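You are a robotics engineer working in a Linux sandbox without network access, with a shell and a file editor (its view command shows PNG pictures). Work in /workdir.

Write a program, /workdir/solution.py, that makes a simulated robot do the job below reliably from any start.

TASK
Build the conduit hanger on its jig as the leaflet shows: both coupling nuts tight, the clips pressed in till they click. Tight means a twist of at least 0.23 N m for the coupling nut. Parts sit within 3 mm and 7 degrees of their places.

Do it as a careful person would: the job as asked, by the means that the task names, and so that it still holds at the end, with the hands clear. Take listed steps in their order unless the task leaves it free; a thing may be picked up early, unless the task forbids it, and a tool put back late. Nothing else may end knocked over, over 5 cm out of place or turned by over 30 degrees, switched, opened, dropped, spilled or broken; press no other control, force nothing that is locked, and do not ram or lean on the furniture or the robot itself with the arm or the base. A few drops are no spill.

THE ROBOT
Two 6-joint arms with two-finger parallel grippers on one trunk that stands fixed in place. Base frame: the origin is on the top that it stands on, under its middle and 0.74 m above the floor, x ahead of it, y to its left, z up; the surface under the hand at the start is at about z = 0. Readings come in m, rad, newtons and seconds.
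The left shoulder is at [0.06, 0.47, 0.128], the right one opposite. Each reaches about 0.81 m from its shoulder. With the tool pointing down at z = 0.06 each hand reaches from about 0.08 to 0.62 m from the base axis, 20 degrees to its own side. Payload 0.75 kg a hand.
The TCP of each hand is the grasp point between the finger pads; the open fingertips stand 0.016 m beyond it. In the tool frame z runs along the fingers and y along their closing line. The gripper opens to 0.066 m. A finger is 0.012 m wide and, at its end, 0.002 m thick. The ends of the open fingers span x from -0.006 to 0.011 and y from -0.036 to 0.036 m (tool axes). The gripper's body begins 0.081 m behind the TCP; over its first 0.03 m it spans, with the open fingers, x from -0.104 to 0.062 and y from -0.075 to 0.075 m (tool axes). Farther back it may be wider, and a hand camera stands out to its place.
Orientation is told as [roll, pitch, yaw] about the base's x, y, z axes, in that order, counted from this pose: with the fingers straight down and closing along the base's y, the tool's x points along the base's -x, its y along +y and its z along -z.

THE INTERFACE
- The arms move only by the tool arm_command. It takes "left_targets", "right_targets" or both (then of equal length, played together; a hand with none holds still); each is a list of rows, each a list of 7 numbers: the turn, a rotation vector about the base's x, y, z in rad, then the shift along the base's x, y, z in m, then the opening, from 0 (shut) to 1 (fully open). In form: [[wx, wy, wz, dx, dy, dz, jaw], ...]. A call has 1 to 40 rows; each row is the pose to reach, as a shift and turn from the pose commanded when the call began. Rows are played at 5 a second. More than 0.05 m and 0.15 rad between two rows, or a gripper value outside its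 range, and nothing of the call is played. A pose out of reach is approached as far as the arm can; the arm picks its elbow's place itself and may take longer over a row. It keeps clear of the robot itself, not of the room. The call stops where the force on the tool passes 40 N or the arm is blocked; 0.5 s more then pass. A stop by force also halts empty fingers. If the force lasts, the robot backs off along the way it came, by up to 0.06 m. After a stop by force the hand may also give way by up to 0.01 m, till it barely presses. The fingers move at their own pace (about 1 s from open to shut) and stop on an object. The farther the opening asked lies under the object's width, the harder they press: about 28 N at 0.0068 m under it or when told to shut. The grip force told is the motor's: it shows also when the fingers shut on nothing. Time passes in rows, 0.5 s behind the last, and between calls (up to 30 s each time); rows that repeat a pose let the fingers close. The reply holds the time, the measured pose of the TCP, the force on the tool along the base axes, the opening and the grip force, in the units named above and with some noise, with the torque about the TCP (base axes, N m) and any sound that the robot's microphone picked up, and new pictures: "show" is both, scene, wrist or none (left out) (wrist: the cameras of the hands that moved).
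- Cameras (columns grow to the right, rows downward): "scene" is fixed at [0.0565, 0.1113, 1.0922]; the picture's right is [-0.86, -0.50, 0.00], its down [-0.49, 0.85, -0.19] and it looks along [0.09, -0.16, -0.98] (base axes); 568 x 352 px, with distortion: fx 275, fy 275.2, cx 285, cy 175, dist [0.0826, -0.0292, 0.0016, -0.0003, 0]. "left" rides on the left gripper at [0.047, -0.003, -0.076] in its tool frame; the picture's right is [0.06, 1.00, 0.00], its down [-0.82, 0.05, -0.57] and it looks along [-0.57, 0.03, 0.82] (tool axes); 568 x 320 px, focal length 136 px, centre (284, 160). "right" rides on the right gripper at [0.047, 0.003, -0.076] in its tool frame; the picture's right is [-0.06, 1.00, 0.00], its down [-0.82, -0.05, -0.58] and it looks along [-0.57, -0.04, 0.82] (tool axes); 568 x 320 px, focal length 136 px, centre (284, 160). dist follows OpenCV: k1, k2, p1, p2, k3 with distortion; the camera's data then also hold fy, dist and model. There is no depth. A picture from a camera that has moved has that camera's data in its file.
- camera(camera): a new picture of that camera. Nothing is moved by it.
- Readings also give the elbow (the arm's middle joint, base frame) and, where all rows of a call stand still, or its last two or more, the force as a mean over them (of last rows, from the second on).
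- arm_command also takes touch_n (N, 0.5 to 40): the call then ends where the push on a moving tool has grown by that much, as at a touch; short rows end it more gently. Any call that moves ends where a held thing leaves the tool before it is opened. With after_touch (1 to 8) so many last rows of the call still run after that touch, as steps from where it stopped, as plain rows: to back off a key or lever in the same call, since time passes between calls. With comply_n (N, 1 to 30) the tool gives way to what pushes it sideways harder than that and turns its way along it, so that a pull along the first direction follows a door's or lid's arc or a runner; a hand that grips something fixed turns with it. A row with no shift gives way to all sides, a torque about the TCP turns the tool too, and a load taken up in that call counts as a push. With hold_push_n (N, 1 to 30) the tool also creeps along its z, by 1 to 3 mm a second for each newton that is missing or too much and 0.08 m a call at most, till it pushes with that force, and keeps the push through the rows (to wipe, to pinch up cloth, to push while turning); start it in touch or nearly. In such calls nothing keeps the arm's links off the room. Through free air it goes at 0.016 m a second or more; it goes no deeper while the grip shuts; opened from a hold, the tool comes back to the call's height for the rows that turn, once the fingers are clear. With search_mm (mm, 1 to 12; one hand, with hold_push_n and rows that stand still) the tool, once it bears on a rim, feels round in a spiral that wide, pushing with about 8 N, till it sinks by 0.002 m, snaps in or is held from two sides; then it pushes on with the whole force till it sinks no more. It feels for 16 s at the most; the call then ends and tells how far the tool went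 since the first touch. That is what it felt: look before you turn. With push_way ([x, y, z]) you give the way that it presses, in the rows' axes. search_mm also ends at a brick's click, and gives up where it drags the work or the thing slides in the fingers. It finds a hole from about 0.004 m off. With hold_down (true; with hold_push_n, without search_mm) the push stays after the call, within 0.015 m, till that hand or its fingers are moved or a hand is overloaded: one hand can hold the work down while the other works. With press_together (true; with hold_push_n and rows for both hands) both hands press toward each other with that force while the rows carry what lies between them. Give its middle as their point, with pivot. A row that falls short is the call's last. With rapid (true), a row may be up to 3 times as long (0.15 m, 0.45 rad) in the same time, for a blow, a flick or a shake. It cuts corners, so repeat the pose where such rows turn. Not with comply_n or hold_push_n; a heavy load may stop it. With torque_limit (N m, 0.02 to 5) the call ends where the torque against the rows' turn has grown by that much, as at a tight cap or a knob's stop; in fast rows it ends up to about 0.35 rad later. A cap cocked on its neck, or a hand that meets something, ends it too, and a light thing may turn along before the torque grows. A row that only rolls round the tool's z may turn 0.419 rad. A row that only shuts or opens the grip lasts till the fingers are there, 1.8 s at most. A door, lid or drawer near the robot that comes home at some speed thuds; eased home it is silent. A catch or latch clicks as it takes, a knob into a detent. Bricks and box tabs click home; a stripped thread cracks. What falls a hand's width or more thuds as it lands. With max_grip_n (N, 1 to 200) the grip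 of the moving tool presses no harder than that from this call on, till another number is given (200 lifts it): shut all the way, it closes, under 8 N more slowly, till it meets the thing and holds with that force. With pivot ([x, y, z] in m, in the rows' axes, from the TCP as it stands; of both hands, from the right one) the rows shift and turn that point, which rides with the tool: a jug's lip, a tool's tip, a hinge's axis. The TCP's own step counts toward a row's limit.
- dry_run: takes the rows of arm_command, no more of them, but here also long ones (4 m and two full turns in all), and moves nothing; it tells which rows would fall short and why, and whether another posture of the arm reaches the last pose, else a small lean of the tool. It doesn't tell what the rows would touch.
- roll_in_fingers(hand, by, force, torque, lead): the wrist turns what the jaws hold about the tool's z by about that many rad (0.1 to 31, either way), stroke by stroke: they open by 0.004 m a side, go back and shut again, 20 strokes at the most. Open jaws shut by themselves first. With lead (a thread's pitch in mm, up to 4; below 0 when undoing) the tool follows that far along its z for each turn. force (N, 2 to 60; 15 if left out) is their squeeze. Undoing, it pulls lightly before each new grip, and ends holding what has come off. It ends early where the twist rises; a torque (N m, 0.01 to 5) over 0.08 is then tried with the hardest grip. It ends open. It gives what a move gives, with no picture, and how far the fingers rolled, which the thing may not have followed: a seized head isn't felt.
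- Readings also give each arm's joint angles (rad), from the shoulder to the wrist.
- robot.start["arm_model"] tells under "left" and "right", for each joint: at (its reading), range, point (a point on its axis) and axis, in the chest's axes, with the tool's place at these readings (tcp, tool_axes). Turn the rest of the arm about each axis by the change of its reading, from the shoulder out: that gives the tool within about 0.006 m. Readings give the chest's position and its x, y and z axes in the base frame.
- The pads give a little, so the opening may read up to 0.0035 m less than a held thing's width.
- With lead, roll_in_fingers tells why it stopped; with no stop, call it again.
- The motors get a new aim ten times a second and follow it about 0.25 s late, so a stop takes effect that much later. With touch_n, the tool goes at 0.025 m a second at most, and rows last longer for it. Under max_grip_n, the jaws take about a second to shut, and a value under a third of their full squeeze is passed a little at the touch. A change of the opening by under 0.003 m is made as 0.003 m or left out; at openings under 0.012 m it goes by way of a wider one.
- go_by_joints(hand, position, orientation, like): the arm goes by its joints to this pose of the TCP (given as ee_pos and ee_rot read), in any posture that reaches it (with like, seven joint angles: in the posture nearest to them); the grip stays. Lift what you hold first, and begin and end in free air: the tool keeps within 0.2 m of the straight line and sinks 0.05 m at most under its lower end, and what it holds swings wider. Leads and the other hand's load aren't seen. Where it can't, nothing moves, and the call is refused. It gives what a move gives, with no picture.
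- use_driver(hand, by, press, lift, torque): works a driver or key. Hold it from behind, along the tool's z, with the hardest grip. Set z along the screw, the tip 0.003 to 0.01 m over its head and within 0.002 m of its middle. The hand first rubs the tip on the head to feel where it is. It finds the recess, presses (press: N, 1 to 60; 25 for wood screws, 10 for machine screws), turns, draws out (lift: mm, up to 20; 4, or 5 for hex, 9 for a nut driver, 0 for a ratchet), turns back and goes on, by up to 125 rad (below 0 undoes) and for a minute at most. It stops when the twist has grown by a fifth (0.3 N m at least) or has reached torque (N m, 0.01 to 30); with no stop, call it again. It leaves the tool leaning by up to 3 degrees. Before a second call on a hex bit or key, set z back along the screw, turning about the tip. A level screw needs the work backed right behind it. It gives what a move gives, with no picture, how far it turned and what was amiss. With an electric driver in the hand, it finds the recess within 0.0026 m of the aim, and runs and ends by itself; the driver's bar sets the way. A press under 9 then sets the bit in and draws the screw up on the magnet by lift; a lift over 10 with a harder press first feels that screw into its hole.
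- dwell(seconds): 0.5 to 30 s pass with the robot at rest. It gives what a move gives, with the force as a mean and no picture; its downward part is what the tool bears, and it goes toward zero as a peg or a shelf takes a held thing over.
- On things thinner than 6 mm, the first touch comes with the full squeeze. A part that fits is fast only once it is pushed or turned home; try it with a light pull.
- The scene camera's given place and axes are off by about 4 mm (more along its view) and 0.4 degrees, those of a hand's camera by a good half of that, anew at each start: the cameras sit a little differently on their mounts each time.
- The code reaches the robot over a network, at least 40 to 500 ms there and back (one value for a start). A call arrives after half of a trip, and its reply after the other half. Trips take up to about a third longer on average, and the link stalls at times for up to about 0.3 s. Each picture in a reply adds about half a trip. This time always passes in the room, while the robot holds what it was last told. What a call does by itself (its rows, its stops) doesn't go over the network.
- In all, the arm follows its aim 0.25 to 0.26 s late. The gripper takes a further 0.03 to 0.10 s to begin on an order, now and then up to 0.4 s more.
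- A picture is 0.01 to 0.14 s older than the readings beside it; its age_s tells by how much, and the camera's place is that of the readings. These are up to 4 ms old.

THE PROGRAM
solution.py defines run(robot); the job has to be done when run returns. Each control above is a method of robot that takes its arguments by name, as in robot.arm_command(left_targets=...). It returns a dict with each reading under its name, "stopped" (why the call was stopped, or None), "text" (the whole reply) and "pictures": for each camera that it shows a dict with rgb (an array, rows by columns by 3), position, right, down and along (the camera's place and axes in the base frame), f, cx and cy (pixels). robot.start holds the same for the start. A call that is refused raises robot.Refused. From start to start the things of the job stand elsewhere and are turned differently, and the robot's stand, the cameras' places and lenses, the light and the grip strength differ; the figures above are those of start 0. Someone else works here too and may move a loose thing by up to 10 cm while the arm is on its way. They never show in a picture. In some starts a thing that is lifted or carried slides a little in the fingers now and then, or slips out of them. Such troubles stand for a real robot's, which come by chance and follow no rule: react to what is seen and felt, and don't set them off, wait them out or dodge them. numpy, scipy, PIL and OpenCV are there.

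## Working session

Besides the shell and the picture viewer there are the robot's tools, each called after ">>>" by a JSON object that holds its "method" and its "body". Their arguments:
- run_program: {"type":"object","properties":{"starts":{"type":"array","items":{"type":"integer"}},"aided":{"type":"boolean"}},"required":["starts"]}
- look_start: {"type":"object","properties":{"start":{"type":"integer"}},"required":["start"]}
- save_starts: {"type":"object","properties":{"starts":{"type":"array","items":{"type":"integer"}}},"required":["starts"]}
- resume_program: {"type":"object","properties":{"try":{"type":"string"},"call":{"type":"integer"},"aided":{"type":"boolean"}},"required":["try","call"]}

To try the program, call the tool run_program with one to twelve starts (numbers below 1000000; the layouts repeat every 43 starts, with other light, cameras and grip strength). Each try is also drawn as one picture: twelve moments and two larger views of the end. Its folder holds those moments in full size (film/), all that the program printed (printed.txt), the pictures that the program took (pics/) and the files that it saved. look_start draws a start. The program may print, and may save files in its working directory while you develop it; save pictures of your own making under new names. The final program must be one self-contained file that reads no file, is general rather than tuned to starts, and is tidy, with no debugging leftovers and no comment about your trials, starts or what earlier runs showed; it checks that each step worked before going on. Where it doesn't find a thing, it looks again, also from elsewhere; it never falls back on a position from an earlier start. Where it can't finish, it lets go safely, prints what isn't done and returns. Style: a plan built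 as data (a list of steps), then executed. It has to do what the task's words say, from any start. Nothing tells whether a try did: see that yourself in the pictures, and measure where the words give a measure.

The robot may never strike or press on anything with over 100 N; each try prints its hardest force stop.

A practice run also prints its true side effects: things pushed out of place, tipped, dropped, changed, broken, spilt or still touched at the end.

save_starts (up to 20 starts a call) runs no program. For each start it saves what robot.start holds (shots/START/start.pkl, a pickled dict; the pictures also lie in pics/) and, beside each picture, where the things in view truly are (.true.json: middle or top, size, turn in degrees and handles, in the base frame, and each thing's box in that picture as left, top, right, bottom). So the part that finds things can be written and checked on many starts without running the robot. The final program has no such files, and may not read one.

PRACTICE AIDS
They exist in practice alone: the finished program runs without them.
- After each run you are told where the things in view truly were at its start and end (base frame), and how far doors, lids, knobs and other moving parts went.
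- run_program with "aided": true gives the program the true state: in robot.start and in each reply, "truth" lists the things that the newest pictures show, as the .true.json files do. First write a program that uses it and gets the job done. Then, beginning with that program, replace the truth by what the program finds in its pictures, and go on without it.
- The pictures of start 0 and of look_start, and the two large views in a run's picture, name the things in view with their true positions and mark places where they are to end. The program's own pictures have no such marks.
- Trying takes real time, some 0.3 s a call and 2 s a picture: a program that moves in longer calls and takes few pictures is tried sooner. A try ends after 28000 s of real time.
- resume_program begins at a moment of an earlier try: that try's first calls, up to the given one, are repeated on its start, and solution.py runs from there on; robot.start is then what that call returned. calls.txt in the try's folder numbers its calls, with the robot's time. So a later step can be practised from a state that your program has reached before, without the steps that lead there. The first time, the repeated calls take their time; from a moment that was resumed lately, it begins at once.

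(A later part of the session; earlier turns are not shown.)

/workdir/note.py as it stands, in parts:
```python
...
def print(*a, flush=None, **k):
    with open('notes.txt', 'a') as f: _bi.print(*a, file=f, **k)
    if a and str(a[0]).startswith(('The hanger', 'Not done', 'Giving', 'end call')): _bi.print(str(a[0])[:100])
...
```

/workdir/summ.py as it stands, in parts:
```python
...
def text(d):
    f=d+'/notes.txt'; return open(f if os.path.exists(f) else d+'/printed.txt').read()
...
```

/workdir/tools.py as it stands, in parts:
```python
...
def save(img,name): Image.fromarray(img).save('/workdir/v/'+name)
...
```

>>> {"method": "run_program", "body": {"starts": [155,156,157,158,159,160,161,162,163,164,165,166], "aided": false}}

```text
start 155: the program ran to its end; ended at 1561 s after 619 calls; force stops 0; side effects: none; picture: runs/042_start155/film.png
truly, at the start (base frame, m): slotted strut middle [0.419, -0.01, 0.011], turned -103.0 degrees; hex bolt middle [0.259, 0.349, 0.024], turned 126.0 degrees; square washer middle [0.355, 0.274, 0.017], turned -87.0 degrees; saddle washer middle [0.207, 0.172, 0.008], turned -12.0 degrees; hex bolt middle [0.506, 0.16, 0.024], turned 41.0 degrees; square washer middle [0.359, 0.202, 0.017], turned -87.0 degrees; saddle washer middle [0.211, 0.279, 0.008], turned 116.0 degrees; coupling nut middle [0.124, -0.107, 0.009], turned 63.0 degrees; coupling nut middle [0.21, -0.04, 0.009], turned 34.0 degrees; small conduit clip middle [0.058, -0.212, 0.011], turned -121.0 degrees; large conduit clip middle [0.302, -0.526, 0.011], turned 177.0 degrees; large conduit clip middle [0.415, -0.203, 0.011], turned -118.0 degrees; small conduit clip middle [0.248, -0.282, 0.011], turned 24.0 degrees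; washer holder middle [0.357, 0.238, 0.007], turned -87.0 degrees; clip holder middle [0.35, -0.35, 0.008], turned -90.0 degrees; spanner middle [0.429, -0.356, 0.005], turned -85.0 degrees
truly, at the end (base frame, m): slotted strut middle [0.28, -0.05, 0.041], turned -90.0 degrees; square washer middle [0.28, -0.176, 0.027], turned -90.0 degrees; saddle washer middle [0.28, 0.075, 0.049], turned -90.0 degrees; saddle washer middle [0.28, -0.175, 0.049], turned -90.0 degrees; coupling nut middle [0.28, -0.175, 0.072], turned 22.0 degrees; coupling nut middle [0.28, 0.075, 0.072], turned 154.0 degrees; small conduit clip middle [0.28, 0.025, 0.061], turned -90.0 degrees; large conduit clip middle [0.28, -0.075, 0.064], turned -90.0 degrees; large conduit clip middle [0.28, -0.025, 0.064], turned 90.0 degrees; small conduit clip middle [0.28, -0.125, 0.061], turned -90.0 degrees; clip holder middle [0.35, -0.35, 0.008], turned -90.0 degrees; spanner middle [0.429, -0.356, 0.005], turned -85.0 degrees; washer holder middle [0.357, 0.238, 0.007], turned -87.0 degrees
Trouble with the coupling nut at -125 mm: stopped in row 3 (left hand): the held thing left the tool; the commanded pose is now the measured one.
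The twist on the coupling nut at -125 mm came to 0.40 N m.
The twist on the coupling nut at +125 mm came to 0.39 N m.
Trouble with the small clip at -75 mm: the small clip has slid in the fingers.
The hanger is built.

start 156: the program ran to its end; ended at 1499 s after 596 calls; force stops 0; side effects: none; picture: runs/042_start156/film.png
truly, at the start (base frame, m): slotted strut middle [0.131, 0.035, 0.011], turned 84.0 degrees; hex bolt middle [0.216, 0.292, 0.024], turned -73.0 degrees; square washer middle [0.363, 0.373, 0.017], turned -75.0 degrees; saddle washer middle [0.178, 0.377, 0.008], turned -166.0 degrees; hex bolt middle [0.366, 0.236, 0.024], turned 0.0 degrees; square washer middle [0.382, 0.303, 0.017], turned -75.0 degrees; saddle washer middle [0.483, 0.407, 0.008], turned 153.0 degrees; coupling nut middle [0.396, 0.124, 0.009], turned -138.0 degrees; coupling nut middle [0.233, -0.109, 0.009], turned -14.0 degrees; small conduit clip middle [0.234, -0.281, 0.011], turned -121.0 degrees; large conduit clip middle [0.138, -0.237, 0.011], turned -133.0 degrees; large conduit clip middle [0.381, -0.028, 0.011], turned 5.0 degrees; small conduit clip middle [0.438, -0.115, 0.015], turned -101.0 degrees; clip holder middle [0.35, -0.2, 0.008], turned -90.0 degrees; spanner middle [0.477, -0.205, 0.005], turned -83.0 degrees; washer holder middle [0.372, 0.338, 0.007], turned -75.0 degrees
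truly, at the end (base frame, m): slotted strut middle [0.28, 0.1, 0.041], turned -90.0 degrees; square washer middle [0.28, -0.026, 0.027], turned 180.0 degrees; saddle washer middle [0.281, 0.225, 0.049], turned -90.0 degrees; saddle washer middle [0.279, -0.025, 0.049], turned 89.0 degrees; coupling nut middle [0.28, 0.225, 0.072], turned 100.0 degrees; coupling nut middle [0.28, -0.025, 0.072], turned 18.0 degrees; small conduit clip middle [0.28, 0.025, 0.061], turned 90.0 degrees; large conduit clip middle [0.28, 0.075, 0.064], turned -91.0 degrees; large conduit clip middle [0.28, 0.125, 0.064], turned 90.0 degrees; small conduit clip middle [0.28, 0.175, 0.061], turned -90.0 degrees; washer holder middle [0.372, 0.338, 0.007], turned -75.0 degrees; clip holder middle [0.35, -0.2, 0.008], turned -90.0 degrees; spanner middle [0.477, -0.205, 0.005], turned -83.0 degrees
The twist on the coupling nut at -125 mm came to 0.39 N m.
The twist on the coupling nut at +125 mm came to 0.39 N m.
The hanger is built.

start 157: the program ran to its end; ended at 1578 s after 630 calls; force stops 0; side effects: none; picture: runs/042_start157/film.png
truly, at the start (base frame, m): slotted strut middle [0.378, 0.093, 0.011], turned -91.0 degrees; hex bolt middle [0.276, 0.417, 0.024], turned 176.0 degrees; square washer middle [0.344, 0.467, 0.017], turned -85.0 degrees; saddle washer middle [0.467, 0.344, 0.008], turned -87.0 degrees; hex bolt middle [0.167, 0.358, 0.024], turned -13.0 degrees; square washer middle [0.35, 0.396, 0.017], turned -85.0 degrees; saddle washer middle [0.352, 0.323, 0.008], turned -96.0 degrees; coupling nut middle [0.401, -0.376, 0.009], turned 8.0 degrees; coupling nut middle [0.1, 0.046, 0.009], turned -32.0 degrees; small conduit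 clip middle [0.147, -0.195, 0.011], turned -13.0 degrees; large conduit clip middle [0.208, -0.152, 0.011], turned -99.0 degrees; large conduit clip middle [0.24, -0.215, 0.011], turned 179.0 degrees; small conduit clip middle [0.12, -0.321, 0.011], turned 80.0 degrees; clip holder middle [0.285, -0.187, 0.008], turned -90.0 degrees; spanner middle [0.37, -0.195, 0.005], turned -85.0 degrees; conduit hanger leaflet middle [0.597, 0.049, 0.133], turned -71.0 degrees
truly, at the end (base frame, m): slotted strut middle [0.23, 0.1, 0.041], turned 90.0 degrees; saddle washer middle [0.229, -0.025, 0.049], turned 90.0 degrees; saddle washer middle [0.231, 0.225, 0.049], turned 90.0 degrees; coupling nut middle [0.23, -0.025, 0.072], turned -140.0 degrees; coupling nut middle [0.23, 0.225, 0.072], turned -25.0 degrees; small conduit clip middle [0.23, 0.175, 0.061], turned -90.0 degrees; large conduit clip middle [0.23, 0.125, 0.064], turned -90.0 degrees; large conduit clip middle [0.23, 0.075, 0.064], turned 90.0 degrees; small conduit clip middle [0.23, 0.025, 0.061], turned -90.0 degrees; washer holder middle [0.347, 0.431, 0.007], turned -85.0 degrees; clip holder middle [0.285, -0.187, 0.008], turned -90.0 degrees; spanner middle [0.37, -0.195, 0.005], turned -85.0 degrees
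Trouble with the square washer at -125 mm: stopped in row 3 (left hand): the held thing left the tool; the commanded pose is now the measured one.
Trouble with the strut at +0 mm: the strut has moved.
Trouble with the coupling nut at -125 mm: stopped in row 3 (left hand): the held thing left the tool; the commanded pose is now the measured one.
The twist on the coupling nut at -125 mm came to 0.33 N m.
The twist on the coupling nut at +125 mm came to 0.37 N m.
Trouble with the small clip at -75 mm: the small clip has slid in the fingers.
The hanger is built.

start 158: the program ran to its end; ended at 1746 s after 670 calls; force stops 0; side effects: none; picture: runs/042_start158/film.png
truly, at the start (base frame, m): slotted strut middle [0.379, 0.014, 0.011], turned -94.0 degrees; hex bolt middle [0.14, 0.254, 0.024], turned 131.0 degrees; square washer middle [0.337, 0.327, 0.017], turned -89.0 degrees; saddle washer middle [0.197, 0.142, 0.008], turned -52.0 degrees; hex bolt middle [0.214, 0.312, 0.024], turned -95.0 degrees; square washer middle [0.338, 0.255, 0.017], turned -89.0 degrees; saddle washer middle [0.148, 0.351, 0.008], turned -43.0 degrees; coupling nut middle [0.166, -0.053, 0.009], turned -45.0 degrees; coupling nut middle [0.129, -0.186, 0.009], turned -65.0 degrees; small conduit clip middle [0.406, -0.363, 0.011], turned 11.0 degrees; large conduit clip middle [0.234, -0.349, 0.011], turned 177.0 degrees; large conduit clip middle [0.4, -0.291, 0.011], turned -145.0 degrees; small conduit clip middle [0.474, -0.104, 0.011], turned 3.0 degrees; clip holder middle [0.35, -0.35, 0.008], turned -90.0 degrees; washer holder middle [0.338, 0.291, 0.007], turned -89.0 degrees; conduit hanger leaflet middle [0.632, -0.118, 0.133], turned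 -98.0 degrees
truly, at the end (base frame, m): slotted strut middle [0.28, -0.05, 0.041], turned -90.0 degrees; square washer middle [0.28, -0.176, 0.027], turned -90.0 degrees; saddle washer middle [0.281, 0.075, 0.049], turned -91.0 degrees; saddle washer middle [0.279, -0.175, 0.049], turned 90.0 degrees; coupling nut middle [0.28, 0.075, 0.072], turned 33.0 degrees; coupling nut middle [0.28, -0.175, 0.072], turned 78.0 degrees; small conduit clip middle [0.28, -0.125, 0.061], turned 90.0 degrees; large conduit clip middle [0.28, -0.075, 0.064], turned -90.0 degrees; large conduit clip middle [0.28, -0.025, 0.064], turned -91.0 degrees; small conduit clip middle [0.281, 0.025, 0.061], turned 90.0 degrees; clip holder middle [0.347, -0.35, 0.008], turned -88.0 degrees; spanner middle [0.441, -0.375, 0.005], turned -100.0 degrees; washer holder middle [0.338, 0.291, 0.007], turned -89.0 degrees
Trouble with the coupling nut at -125 mm: the coupling nut has moved.
Trouble with the coupling nut at -125 mm: no coupling nut lies where one was seen.
The twist on the coupling nut at -125 mm came to 0.38 N m.
The twist on the coupling nut at +125 mm came to 0.39 N m.
The hanger is built.

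start 159: the program ran to its end; ended at 1685 s after 612 calls; force stops 0; side effects: none; picture: runs/042_start159/film.png
truly, at the start (base frame, m): slotted strut middle [0.41, 0.064, 0.011], turned -102.0 degrees; hex bolt middle [0.271, 0.451, 0.024], turned -129.0 degrees; square washer middle [0.353, 0.343, 0.017], turned -79.0 degrees; saddle washer middle [0.226, 0.386, 0.008], turned -160.0 degrees; hex bolt middle [0.118, 0.005, 0.024], turned 9.0 degrees; square washer middle [0.367, 0.273, 0.017], turned -79.0 degrees; saddle washer middle [0.113, 0.187, 0.008], turned 22.0 degrees; coupling nut middle [0.358, -0.411, 0.009], turned 66.0 degrees; coupling nut middle [0.169, -0.22, 0.009], turned -42.0 degrees; small conduit clip middle [0.265, -0.164, 0.015], turned 73.0 degrees; large conduit clip middle [0.451, -0.199, 0.016], turned -178.0 degrees; large conduit clip middle [0.183, -0.095, 0.011], turned 5.0 degrees; small conduit clip middle [0.186, -0.299, 0.011], turned 10.0 degrees; washer holder middle [0.36, 0.308, 0.007], turned -79.0 degrees; clip holder middle [0.35, -0.25, 0.008], turned -90.0 degrees; conduit hanger leaflet middle [0.602, 0.133, 0.133], turned -86.0 degrees
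truly, at the end (base frame, m): slotted strut middle [0.28, 0.05, 0.041], turned 90.0 degrees; hex bolt middle [0.28, -0.075, 0.042], turned 146.0 degrees; square washer middle [0.28, -0.076, 0.027], turned 180.0 degrees; saddle washer middle [0.279, -0.075, 0.049], turned -90.0 degrees; saddle washer middle [0.28, 0.175, 0.049], turned -90.0 degrees; coupling nut middle [0.28, -0.075, 0.072], turned 147.0 degrees; coupling nut middle [0.28, 0.175, 0.072], turned -141.0 degrees; small conduit clip middle [0.28, 0.125, 0.061], turned 89.0 degrees; large conduit clip middle [0.28, 0.025, 0.064], turned -90.0 degrees; large conduit clip middle [0.28, 0.075, 0.064], turned -90.0 degrees; small conduit clip middle [0.28, -0.025, 0.061], turned 90.0 degrees; washer holder middle [0.36, 0.308, 0.007], turned -79.0 degrees; clip holder middle [0.35, -0.25, 0.008], turned -90.0 degrees; spanner middle [0.496, -0.25, 0.005], turned -60.0 degrees
The twist on the coupling nut at -125 mm came to 0.39 N m.
The twist on the coupling nut at +125 mm came to 0.41 N m.
Trouble with the small clip at +75 mm: no small clip lies where one was seen.
The hanger is built.

start 160: the program ran to its end; ended at 1656 s after 680 calls; force stops 0; side effects: none; picture: runs/042_start160/film.png
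truly, at the start (base frame, m): slotted strut middle [0.37, -0.014, 0.011], turned -92.0 degrees; hex bolt middle [0.421, 0.231, 0.024], turned 14.0 degrees; square washer middle [0.303, 0.284, 0.017], turned -66.0 degrees; saddle washer middle [0.458, 0.173, 0.008], turned -95.0 degrees; hex bolt middle [0.404, 0.388, 0.024], turned -142.0 degrees; square washer middle [0.332, 0.219, 0.017], turned -66.0 degrees; saddle washer middle [0.451, 0.022, 0.008], turned -126.0 degrees; coupling nut middle [0.443, -0.069, 0.009], turned 168.0 degrees; coupling nut middle [0.328, -0.56, 0.009], turned 128.0 degrees; small conduit clip middle [0.379, -0.204, 0.011], turned -91.0 degrees; large conduit clip middle [0.098, -0.013, 0.011], turned -104.0 degrees; large conduit clip middle [0.202, -0.309, 0.011], turned -131.0 degrees; small conduit clip middle [0.438, -0.264, 0.019], turned -22.0 degrees; clip holder middle [0.35, -0.35, 0.008], turned -90.0 degrees; washer holder middle [0.317, 0.251, 0.007], turned -66.0 degrees; spanner middle [0.437, -0.328, 0.005], turned -90.0 degrees
truly, at the end (base frame, m): slotted strut middle [0.28, -0.05, 0.041], turned 90.0 degrees; square washer middle [0.28, -0.176, 0.027], turned 90.0 degrees; saddle washer middle [0.279, -0.175, 0.049], turned -91.0 degrees; saddle washer middle [0.28, 0.075, 0.049], turned -90.0 degrees; coupling nut middle [0.28, 0.075, 0.072], turned -31.0 degrees; coupling nut middle [0.28, -0.175, 0.072], turned -32.0 degrees; small conduit clip middle [0.28, 0.025, 0.061], turned -90.0 degrees; large conduit clip middle [0.28, -0.025, 0.064], turned 90.0 degrees; large conduit clip middle [0.279, -0.075, 0.064], turned 90.0 degrees; small conduit clip middle [0.279, -0.125, 0.061], turned -90.0 degrees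; clip holder middle [0.35, -0.35, 0.008], turned -90.0 degrees; spanner middle [0.437, -0.328, 0.005], turned -90.0 degrees; washer holder middle [0.317, 0.252, 0.007], turned -66.0 degrees
The twist on the coupling nut at -125 mm came to 0.30 N m.
The twist on the coupling nut at +125 mm came to 0.33 N m.
The hanger is built.

start 161: the program ran to its end; ended at 1511 s after 605 calls; force stops 0; side effects: none; picture: runs/042_start161/film.png
truly, at the start (base frame, m): slotted strut middle [0.44, 0.056, 0.011], turned 81.0 degrees; hex bolt middle [0.186, 0.138, 0.024], turned -45.0 degrees; square washer middle [0.387, 0.366, 0.017], turned -97.0 degrees; saddle washer middle [0.226, 0.416, 0.008], turned 87.0 degrees; hex bolt middle [0.352, 0.081, 0.024], turned 73.0 degrees; square washer middle [0.379, 0.294, 0.017], turned -97.0 degrees; saddle washer middle [0.5, 0.343, 0.008], turned -74.0 degrees; coupling nut middle [0.348, -0.024, 0.009], turned -99.0 degrees; coupling nut middle [0.146, 0.031, 0.009], turned -107.0 degrees; small conduit clip middle [0.176, -0.351, 0.011], turned -40.0 degrees; large conduit clip middle [0.348, 0.125, 0.011], turned 176.0 degrees; large conduit clip middle [0.452, -0.217, 0.019], turned 53.0 degrees; small conduit clip middle [0.225, -0.227, 0.011], turned 147.0 degrees; clip holder middle [0.35, -0.25, 0.008], turned -90.0 degrees; washer holder middle [0.383, 0.33, 0.007], turned -97.0 degrees; spanner middle [0.452, -0.261, 0.005], turned -84.0 degrees
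truly, at the end (base frame, m): slotted strut middle [0.28, 0.05, 0.041], turned -90.0 degrees; square washer middle [0.28, -0.076, 0.027], turned 89.0 degrees; saddle washer middle [0.28, 0.175, 0.049], turned 90.0 degrees; hex bolt middle [0.28, -0.075, 0.042], turned -95.0 degrees; saddle washer middle [0.28, -0.075, 0.049], turned -91.0 degrees; coupling nut middle [0.28, -0.075, 0.072], turned 148.0 degrees; coupling nut middle [0.28, 0.175, 0.072], turned -88.0 degrees; small conduit clip middle [0.28, -0.025, 0.061], turned 90.0 degrees; large conduit clip middle [0.28, 0.075, 0.064], turned -90.0 degrees; large conduit clip middle [0.28, 0.025, 0.064], turned 90.0 degrees; small conduit clip middle [0.28, 0.125, 0.061], turned -90.0 degrees; washer holder middle [0.383, 0.33, 0.007], turned -97.0 degrees; clip holder middle [0.35, -0.25, 0.008], turned -90.0 degrees; spanner middle [0.452, -0.262, 0.005], turned -84.0 degrees
The twist on the coupling nut at -125 mm came to 0.40 N m.
The twist on the coupling nut at +125 mm came to 0.39 N m.
The hanger is built.

start 162: the program ran to its end; ended at 1554 s after 647 calls; force stops 0; side effects: none; picture: runs/042_start162/film.png
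truly, at the start (base frame, m): slotted strut middle [0.284, 0.071, 0.011], turned 87.0 degrees; hex bolt middle [0.378, 0.072, 0.024], turned -20.0 degrees; square washer middle [0.202, 0.393, 0.017], turned -86.0 degrees; saddle washer middle [0.333, 0.419, 0.008], turned -92.0 degrees; hex bolt middle [0.084, 0.176, 0.024], turned -81.0 degrees; square washer middle [0.208, 0.321, 0.017], turned -86.0 degrees; saddle washer middle [0.47, 0.373, 0.008], turned -154.0 degrees; coupling nut middle [0.185, -0.399, 0.009], turned 50.0 degrees; coupling nut middle [0.087, -0.043, 0.009], turned 120.0 degrees; small conduit clip middle [0.022, -0.219, 0.011], turned -172.0 degrees; large conduit clip middle [-0.016, -0.129, 0.011], turned 171.0 degrees; large conduit clip middle [0.389, -0.168, 0.011], turned 5.0 degrees; small conduit clip middle [0.179, -0.17, 0.011], turned -116.0 degrees; conduit hanger leaflet middle [0.535, 0.028, 0.133], turned -87.0 degrees; spanner middle [0.363, -0.25, 0.005], turned -76.0 degrees; washer holder middle [0.205, 0.357, 0.007], turned -86.0 degrees
truly, at the end (base frame, m): slotted strut middle [0.18, 0.05, 0.041], turned -90.0 degrees; square washer middle [0.18, -0.075, 0.027], turned 0.0 degrees; saddle washer middle [0.18, 0.175, 0.049], turned 90.0 degrees; saddle washer middle [0.179, -0.075, 0.049], turned 90.0 degrees; coupling nut middle [0.18, -0.075, 0.072], turned -80.0 degrees; coupling nut middle [0.18, 0.175, 0.072], turned -31.0 degrees; small conduit clip middle [0.18, -0.025, 0.061], turned 90.0 degrees; large conduit clip middle [0.18, 0.075, 0.064], turned -90.0 degrees; large conduit clip middle [0.18, 0.025, 0.064], turned -90.0 degrees; small conduit clip middle [0.18, 0.125, 0.061], turned -90.0 degrees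; washer holder middle [0.205, 0.357, 0.007], turned -86.0 degrees; clip holder middle [0.25, -0.25, 0.008], turned -90.0 degrees; spanner middle [0.363, -0.25, 0.005], turned -76.0 degrees
Trouble with the coupling nut at -125 mm: the fingers did not close well on the coupling nut.
The twist on the coupling nut at -125 mm came to 0.38 N m.
The twist on the coupling nut at +125 mm came to 0.39 N m.
The hanger is built.

start 163: the program ran to its end; ended at 1596 s after 631 calls; force stops 0; side effects: none; picture: runs/042_start163/film.png
truly, at the start (base frame, m): slotted strut middle [0.395, 0.05, 0.011], turned -90.0 degrees; hex bolt middle [0.362, 0.249, 0.024], turned 102.0 degrees; square washer middle [0.293, 0.379, 0.017], turned -88.0 degrees; saddle washer middle [0.446, 0.383, 0.008], turned 25.0 degrees; hex bolt middle [0.152, 0.283, 0.024], turned 129.0 degrees; square washer middle [0.295, 0.307, 0.017], turned -88.0 degrees; saddle washer middle [0.54, 0.364, 0.008], turned -175.0 degrees; coupling nut middle [0.285, -0.176, 0.009], turned -156.0 degrees; coupling nut middle [0.109, -0.119, 0.009], turned 116.0 degrees; small conduit clip middle [0.312, -0.438, 0.011], turned 136.0 degrees; large conduit clip middle [0.188, 0.012, 0.011], turned 21.0 degrees; large conduit clip middle [0.424, -0.138, 0.011], turned -108.0 degrees; small conduit clip middle [0.41, -0.268, 0.015], turned 0.0 degrees; washer holder middle [0.294, 0.343, 0.007], turned -88.0 degrees; clip holder middle [0.35, -0.25, 0.008], turned -90.0 degrees; spanner middle [0.43, -0.296, 0.005], turned -94.0 degrees
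truly, at the end (base frame, m): slotted strut middle [0.28, 0.05, 0.041], turned 90.0 degrees; square washer middle [0.28, -0.075, 0.027], turned 90.0 degrees; saddle washer middle [0.28, -0.075, 0.049], turned -90.0 degrees; hex bolt middle [0.28, -0.075, 0.042], turned -152.0 degrees; saddle washer middle [0.281, 0.175, 0.049], turned -91.0 degrees; coupling nut middle [0.28, -0.075, 0.072], turned -90.0 degrees; coupling nut middle [0.28, 0.175, 0.072], turned -25.0 degrees; small conduit clip middle [0.28, -0.025, 0.061], turned 89.0 degrees; large conduit clip middle [0.28, 0.075, 0.064], turned -90.0 degrees; large conduit clip middle [0.28, 0.025, 0.064], turned 90.0 degrees; small conduit clip middle [0.281, 0.125, 0.061], turned -90.0 degrees; washer holder middle [0.294, 0.343, 0.007], turned -88.0 degrees; spanner middle [0.43, -0.296, 0.005], turned -94.0 degrees; clip holder middle [0.35, -0.25, 0.008], turned -90.0 degrees
Trouble with the saddle washer at -125 mm: no saddle washer lies where one was seen.
The twist on the coupling nut at -125 mm came to 0.38 N m.
The twist on the coupling nut at +125 mm came to 0.40 N m.
The hanger is built.

start 164: the program ran to its end; ended at 1481 s after 604 calls; force stops 0; side effects: none; picture: runs/042_start164/film.png
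truly, at the start (base frame, m): slotted strut middle [0.436, -0.066, 0.011], turned -85.0 degrees; hex bolt middle [0.347, -0.037, 0.024], turned -115.0 degrees; square washer middle [0.386, 0.213, 0.017], turned -61.0 degrees; saddle washer middle [0.325, 0.381, 0.008], turned 10.0 degrees; hex bolt middle [0.117, 0.072, 0.024], turned 55.0 degrees; square washer middle [0.421, 0.15, 0.017], turned -61.0 degrees; saddle washer middle [0.212, 0.296, 0.008], turned -178.0 degrees; coupling nut middle [0.286, -0.438, 0.009], turned -124.0 degrees; coupling nut middle [0.348, -0.087, 0.009], turned -36.0 degrees; small conduit clip middle [0.166, -0.165, 0.011], turned -62.0 degrees; large conduit clip middle [0.23, -0.363, 0.011], turned -21.0 degrees; large conduit clip middle [0.405, -0.454, 0.011], turned 45.0 degrees; small conduit clip middle [0.226, -0.258, 0.011], turned 8.0 degrees; washer holder middle [0.403, 0.181, 0.007], turned -61.0 degrees; clip holder middle [0.35, -0.35, 0.008], turned -90.0 degrees; conduit hanger leaflet middle [0.642, -0.088, 0.133], turned -89.0 degrees
truly, at the end (base frame, m): slotted strut middle [0.28, -0.05, 0.041], turned 90.0 degrees; square washer middle [0.281, -0.175, 0.027], turned -1.0 degrees; saddle washer middle [0.279, -0.175, 0.049], turned 90.0 degrees; saddle washer middle [0.28, 0.075, 0.049], turned 90.0 degrees; coupling nut middle [0.28, -0.175, 0.072], turned -40.0 degrees; coupling nut middle [0.28, 0.075, 0.072], turned 83.0 degrees; small conduit clip middle [0.28, 0.025, 0.061], turned 89.0 degrees; large conduit clip middle [0.28, -0.025, 0.064], turned 90.0 degrees; large conduit clip middle [0.28, -0.075, 0.064], turned 90.0 degrees; small conduit clip middle [0.28, -0.125, 0.061], turned 90.0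 degrees; clip holder middle [0.35, -0.35, 0.008], turned -90.0 degrees; spanner middle [0.492, -0.349, 0.005], turned -92.0 degrees; washer holder middle [0.403, 0.181, 0.007], turned -61.0 degrees
Trouble with the coupling nut at -125 mm: no coupling nut lies where one was seen.
The twist on the coupling nut at -125 mm came to 0.39 N m.
The twist on the coupling nut at +125 mm came to 0.41 N m.
The hanger is built.

start 165: the program ran to its end; ended at 1672 s after 675 calls; force stops 0; side effects: none; picture: runs/042_start165/film.png
truly, at the start (base frame, m): slotted strut middle [0.345, -0.05, 0.011], turned -90.0 degrees; hex bolt middle [0.248, 0.161, 0.024], turned -114.0 degrees; square washer middle [0.314, 0.334, 0.017], turned -112.0 degrees; saddle washer middle [0.42, 0.338, 0.008], turned -73.0 degrees; hex bolt middle [0.125, 0.023, 0.024], turned -64.0 degrees; square washer middle [0.287, 0.267, 0.017], turned -112.0 degrees; saddle washer middle [0.495, 0.205, 0.008], turned -93.0 degrees; coupling nut middle [0.14, -0.294, 0.009], turned 150.0 degrees; coupling nut middle [0.296, -0.038, 0.009], turned 87.0 degrees; small conduit clip middle [0.399, -0.33, 0.015], turned 79.0 degrees; large conduit clip middle [0.407, 0.009, 0.011], turned 130.0 degrees; large conduit clip middle [0.081, -0.198, 0.011], turned 149.0 degrees; small conduit clip middle [0.042, -0.315, 0.011], turned -76.0 degrees; washer holder middle [0.3, 0.3, 0.007], turned -112.0 degrees; conduit hanger leaflet middle [0.593, -0.111, 0.133], turned -100.0 degrees; clip holder middle [0.3, -0.35, 0.008], turned -90.0 degrees
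truly, at the end (base frame, m): slotted strut middle [0.23, -0.05, 0.041], turned -90.0 degrees; square washer middle [0.231, -0.175, 0.027], turned -90.0 degrees; saddle washer middle [0.23, -0.175, 0.049], turned -90.0 degrees; saddle washer middle [0.23, 0.075, 0.049], turned 90.0 degrees; coupling nut middle [0.23, -0.175, 0.072], turned 89.0 degrees; coupling nut middle [0.23, 0.075, 0.072], turned 72.0 degrees; small conduit clip middle [0.23, -0.125, 0.061], turned 89.0 degrees; large conduit clip middle [0.23, -0.075, 0.064], turned -90.0 degrees; large conduit clip middle [0.23, -0.025, 0.064], turned -90.0 degrees; small conduit clip middle [0.23, 0.025, 0.061], turned -90.0 degrees; clip holder middle [0.3, -0.35, 0.008], turned -90.0 degrees; spanner middle [0.386, -0.394, 0.005], turned -81.0 degrees; washer holder middle [0.3, 0.3, 0.007], turned -112.0 degrees
The twist on the coupling nut at -125 mm came to 0.38 N m.
The twist on the coupling nut at +125 mm came to 0.41 N m.
Trouble with the large clip at -25 mm: the fingers did not close well on the large clip.
The hanger is built.

start 166: the program ran to its end; ended at 1353 s after 557 calls; force stops 0; side effects: none; picture: runs/042_start166/film.png
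truly, at the start (base frame, m): slotted strut middle [0.42, 0.215, 0.011], turned -87.0 degrees; hex bolt middle [0.293, 0.426, 0.024], turned 94.0 degrees; square washer middle [0.393, 0.482, 0.017], turned -89.0 degrees; saddle washer middle [0.503, 0.375, 0.008], turned -3.0 degrees; hex bolt middle [0.179, 0.271, 0.024], turned -133.0 degrees; square washer middle [0.394, 0.41, 0.017], turned -89.0 degrees; saddle washer middle [0.313, 0.528, 0.008], turned -179.0 degrees; coupling nut middle [0.408, -0.299, 0.009], turned -119.0 degrees; coupling nut middle [0.117, -0.177, 0.009], turned -131.0 degrees; small conduit clip middle [0.179, 0.184, 0.011], turned -85.0 degrees; large conduit clip middle [0.245, -0.18, 0.011], turned 172.0 degrees; large conduit clip middle [0.142, 0.029, 0.011], turned 24.0 degrees; small conduit clip middle [0.156, -0.298, 0.011], turned 170.0 degrees; washer holder middle [0.393, 0.446, 0.007], turned -89.0 degrees; clip holder middle [0.35, -0.15, 0.008], turned -90.0 degrees; spanner middle [0.436, -0.103, 0.005], turned -91.0 degrees
truly, at the end (base frame, m): slotted strut middle [0.28, 0.15, 0.041], turned 90.0 degrees; saddle washer middle [0.28, 0.275, 0.049], turned -90.0 degrees; saddle washer middle [0.279, 0.025, 0.049], turned 90.0 degrees; coupling nut middle [0.28, 0.025, 0.072], turned 152.0 degrees; coupling nut middle [0.28, 0.275, 0.072], turned 107.0 degrees; small conduit clip middle [0.28, 0.225, 0.061], turned -90.0 degrees; large conduit clip middle [0.28, 0.125, 0.064], turned -90.0 degrees; large conduit clip middle [0.28, 0.175, 0.064], turned 90.0 degrees; small conduit clip middle [0.279, 0.075, 0.061], turned 90.0 degrees; washer holder middle [0.393, 0.446, 0.007], turned -89.0 degrees; clip holder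 middle [0.35, -0.15, 0.008], turned -90.0 degrees
Trouble with the square washer at -125 mm: stopped in row 4 (left hand): the held thing left the tool; the commanded pose is now the measured one.
The twist on the coupling nut at -125 mm came to 0.35 N m.
The twist on the coupling nut at +125 mm came to 0.33 N m.
The hanger is built.
```

```bash
cd /workdir && cmp solution.py runs/042_start166/solution.py && echo same; cmp solution.py /tmp/final_041.py && echo same_final; wc -l solution.py; python3 -m py_compile solution.py && echo compiles; ls runs | tail -14; ls runs/042_start166; ls runs/042_start166/pics | tail -5; ls runs/042_start166/film | tail -5
```

```text
same
same_final
2343 solution.py
compiles
040_start154
040_start155
042_start155
042_start156
042_start157
042_start158
042_start159
042_start160
042_start161
042_start162
042_start163
042_start164
042_start165
042_start166
calls.txt
film
film.png
pics
printed.txt
solution.py
582_right.png
590_right.json
590_right.png
610_right.json
610_right.png
07_622s.png
08_859s.png
09_1010s.png
10_1182s.png
11_1353s.png
```

```bash
cd /workdir && for s in $(seq 155 166); do echo "== $s"; tail -n 4 runs/042_start$s/printed.txt; done; grep -n -i -E "open\(|pickle|truth|imwrite|np\.save|start [0-9]|trial" solution.py | head
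```

```text
== 155
The twist on the coupling nut at -125 mm came to 0.40 N m.
The twist on the coupling nut at +125 mm came to 0.39 N m.
Trouble with the small clip at -75 mm: the small clip has slid in the fingers.
The hanger is built.
== 156
The twist on the coupling nut at -125 mm came to 0.39 N m.
The twist on the coupling nut at +125 mm came to 0.39 N m.
The hanger is built.
== 157
The twist on the coupling nut at -125 mm came to 0.33 N m.
The twist on the coupling nut at +125 mm came to 0.37 N m.
Trouble with the small clip at -75 mm: the small clip has slid in the fingers.
The hanger is built.
== 158
Trouble with the coupling nut at -125 mm: no coupling nut lies where one was seen.
The twist on the coupling nut at -125 mm came to 0.38 N m.
The twist on the coupling nut at +125 mm came to 0.39 N m.
The hanger is built.
== 159
The twist on the coupling nut at -125 mm came to 0.39 N m.
The twist on the coupling nut at +125 mm came to 0.41 N m.
Trouble with the small clip at +75 mm: no small clip lies where one was seen.
The hanger is built.
== 160
The twist on the coupling nut at -125 mm came to 0.30 N m.
The twist on the coupling nut at +125 mm came to 0.33 N m.
The hanger is built.
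== 161
The twist on the coupling nut at -125 mm came to 0.40 N m.
The twist on the coupling nut at +125 mm came to 0.39 N m.
The hanger is built.
== 162
Trouble with the coupling nut at -125 mm: the fingers did not close well on the coupling nut.
The twist on the coupling nut at -125 mm came to 0.38 N m.
The twist on the coupling nut at +125 mm came to 0.39 N m.
The hanger is built.
== 163
Trouble with the saddle washer at -125 mm: no saddle washer lies where one was seen.
The twist on the coupling nut at -125 mm came to 0.38 N m.
The twist on the coupling nut at +125 mm came to 0.40 N m.
The hanger is built.
== 164
Trouble with the coupling nut at -125 mm: no coupling nut lies where one was seen.
The twist on the coupling nut at -125 mm came to 0.39 N m.
The twist on the coupling nut at +125 mm came to 0.41 N m.
The hanger is built.
== 165
The twist on the coupling nut at -125 mm came to 0.38 N m.
The twist on the coupling nut at +125 mm came to 0.41 N m.
Trouble with the large clip at -25 mm: the fingers did not close well on the large clip.
The hanger is built.
== 166
Trouble with the square washer at -125 mm: stopped in row 4 (left hand): the held thing left the tool; the commanded pose is now the measured one.
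The twist on the coupling nut at -125 mm came to 0.35 N m.
The twist on the coupling nut at +125 mm came to 0.33 N m.
The hanger is built.
478:        """The step that lays most edge points on edges of the picture, by narrowing random trials."""
```

```bash
cd /workdir && python3 - <<'E'
import glob
from PIL import Image, ImageDraw
tiles=[]
for s in range(155,167):
    f=sorted(glob.glob(f'runs/042_start{s}/pics/*_right.png')+glob.glob(f'runs/042_start{s}/pics/*_left.png'), key=lambda p:int(p.split('/')[-1].split('_')[0]))[-1]
    im=Image.open(f).convert('RGB'); ImageDraw.Draw(im).text((4,4),f'{s} {f.split("/")[-1]}',fill=(255,0,0)); tiles.append(im)
W,H=tiles[0].size
M=Image.new('RGB',(W*3,H*4))
for i,t in enumerate(tiles): M.paste(t,((i%3)*W,(i//3)*H))
M.save('/tmp/end_montage_042.png')
print(M.size, Image.open('runs/042_start166/film.png').size)
E
```

```text
(1704, 1280) (1280, 1000)
```

View /tmp/end_montage_042.png

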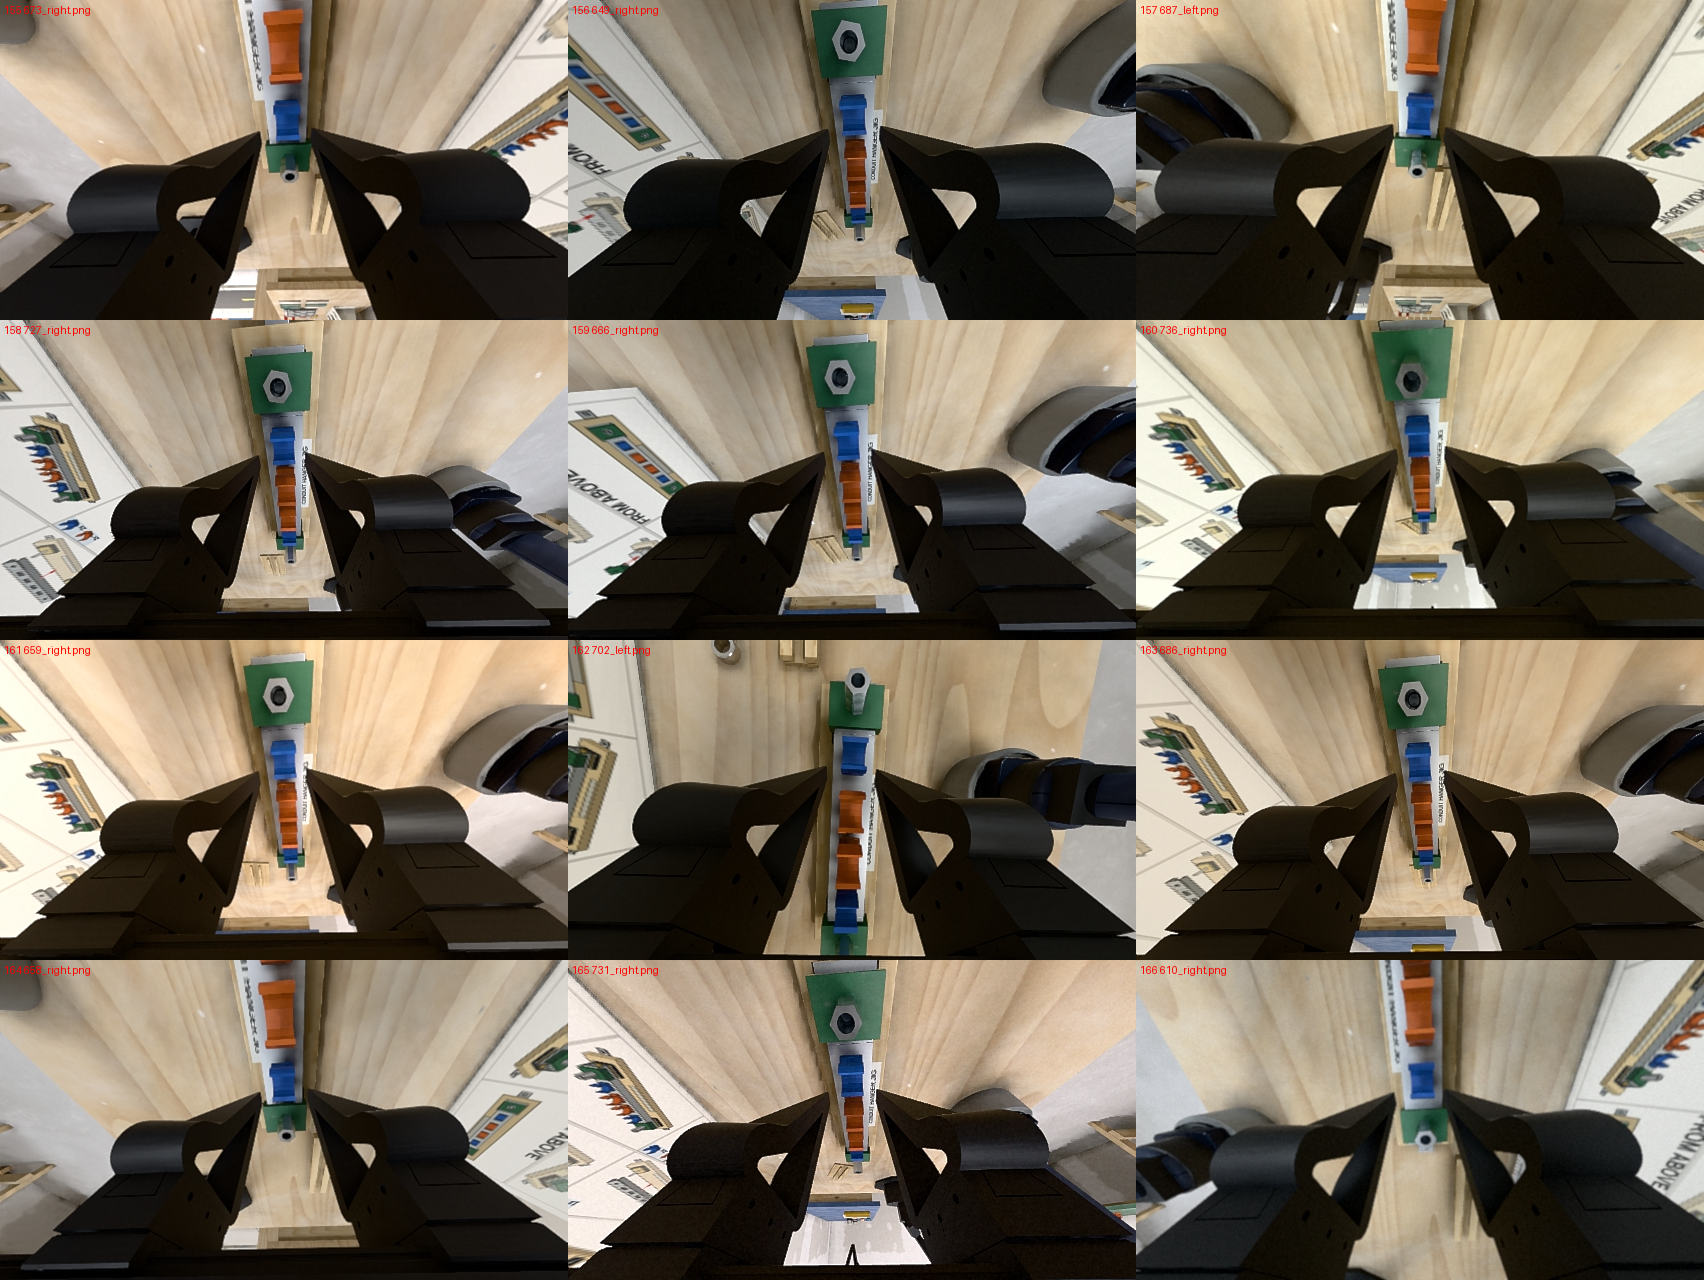

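View /workdir/runs/042_start166/film.png

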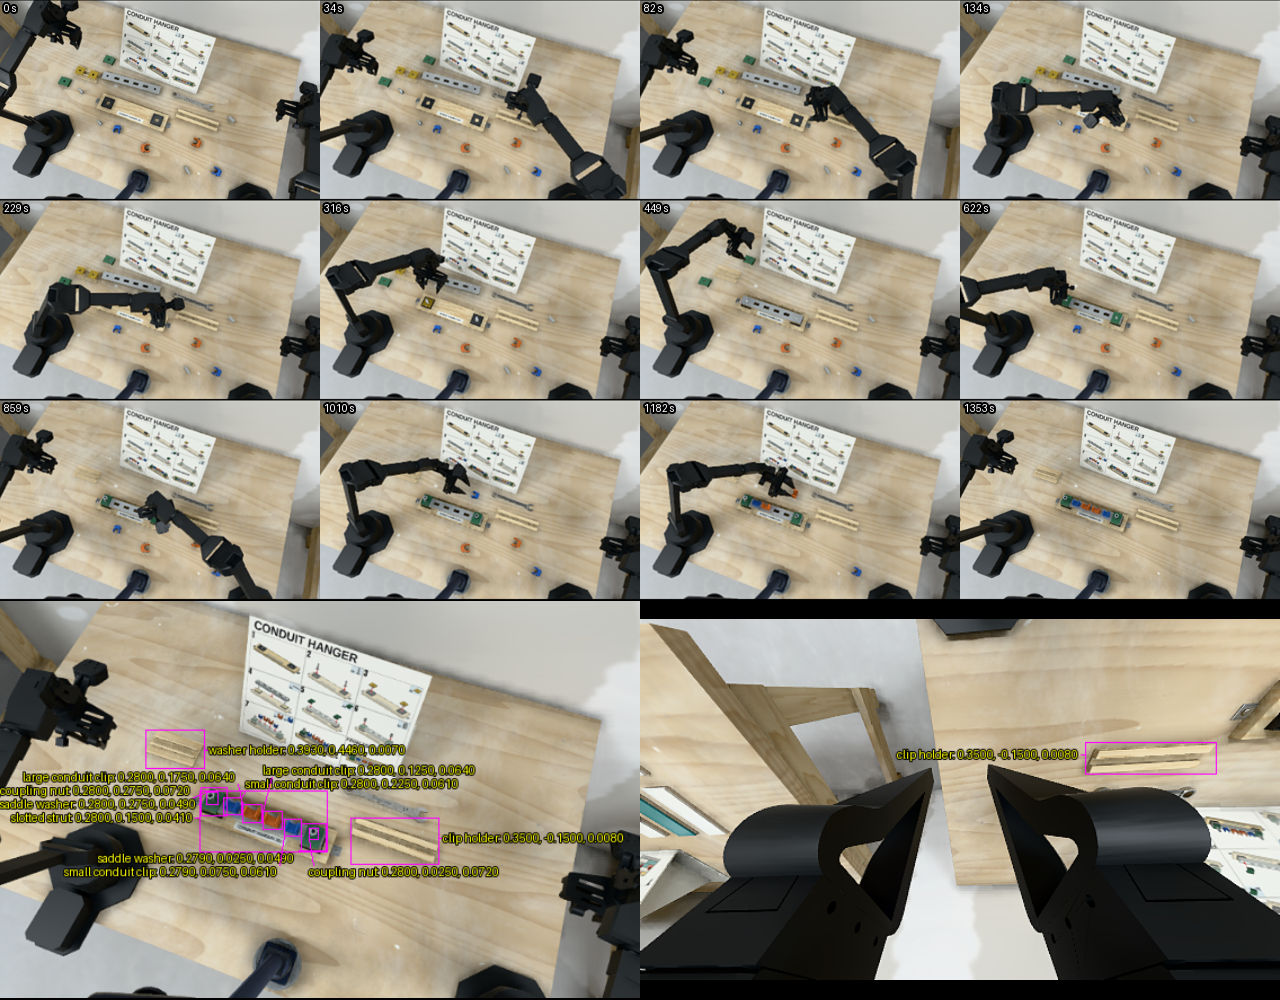

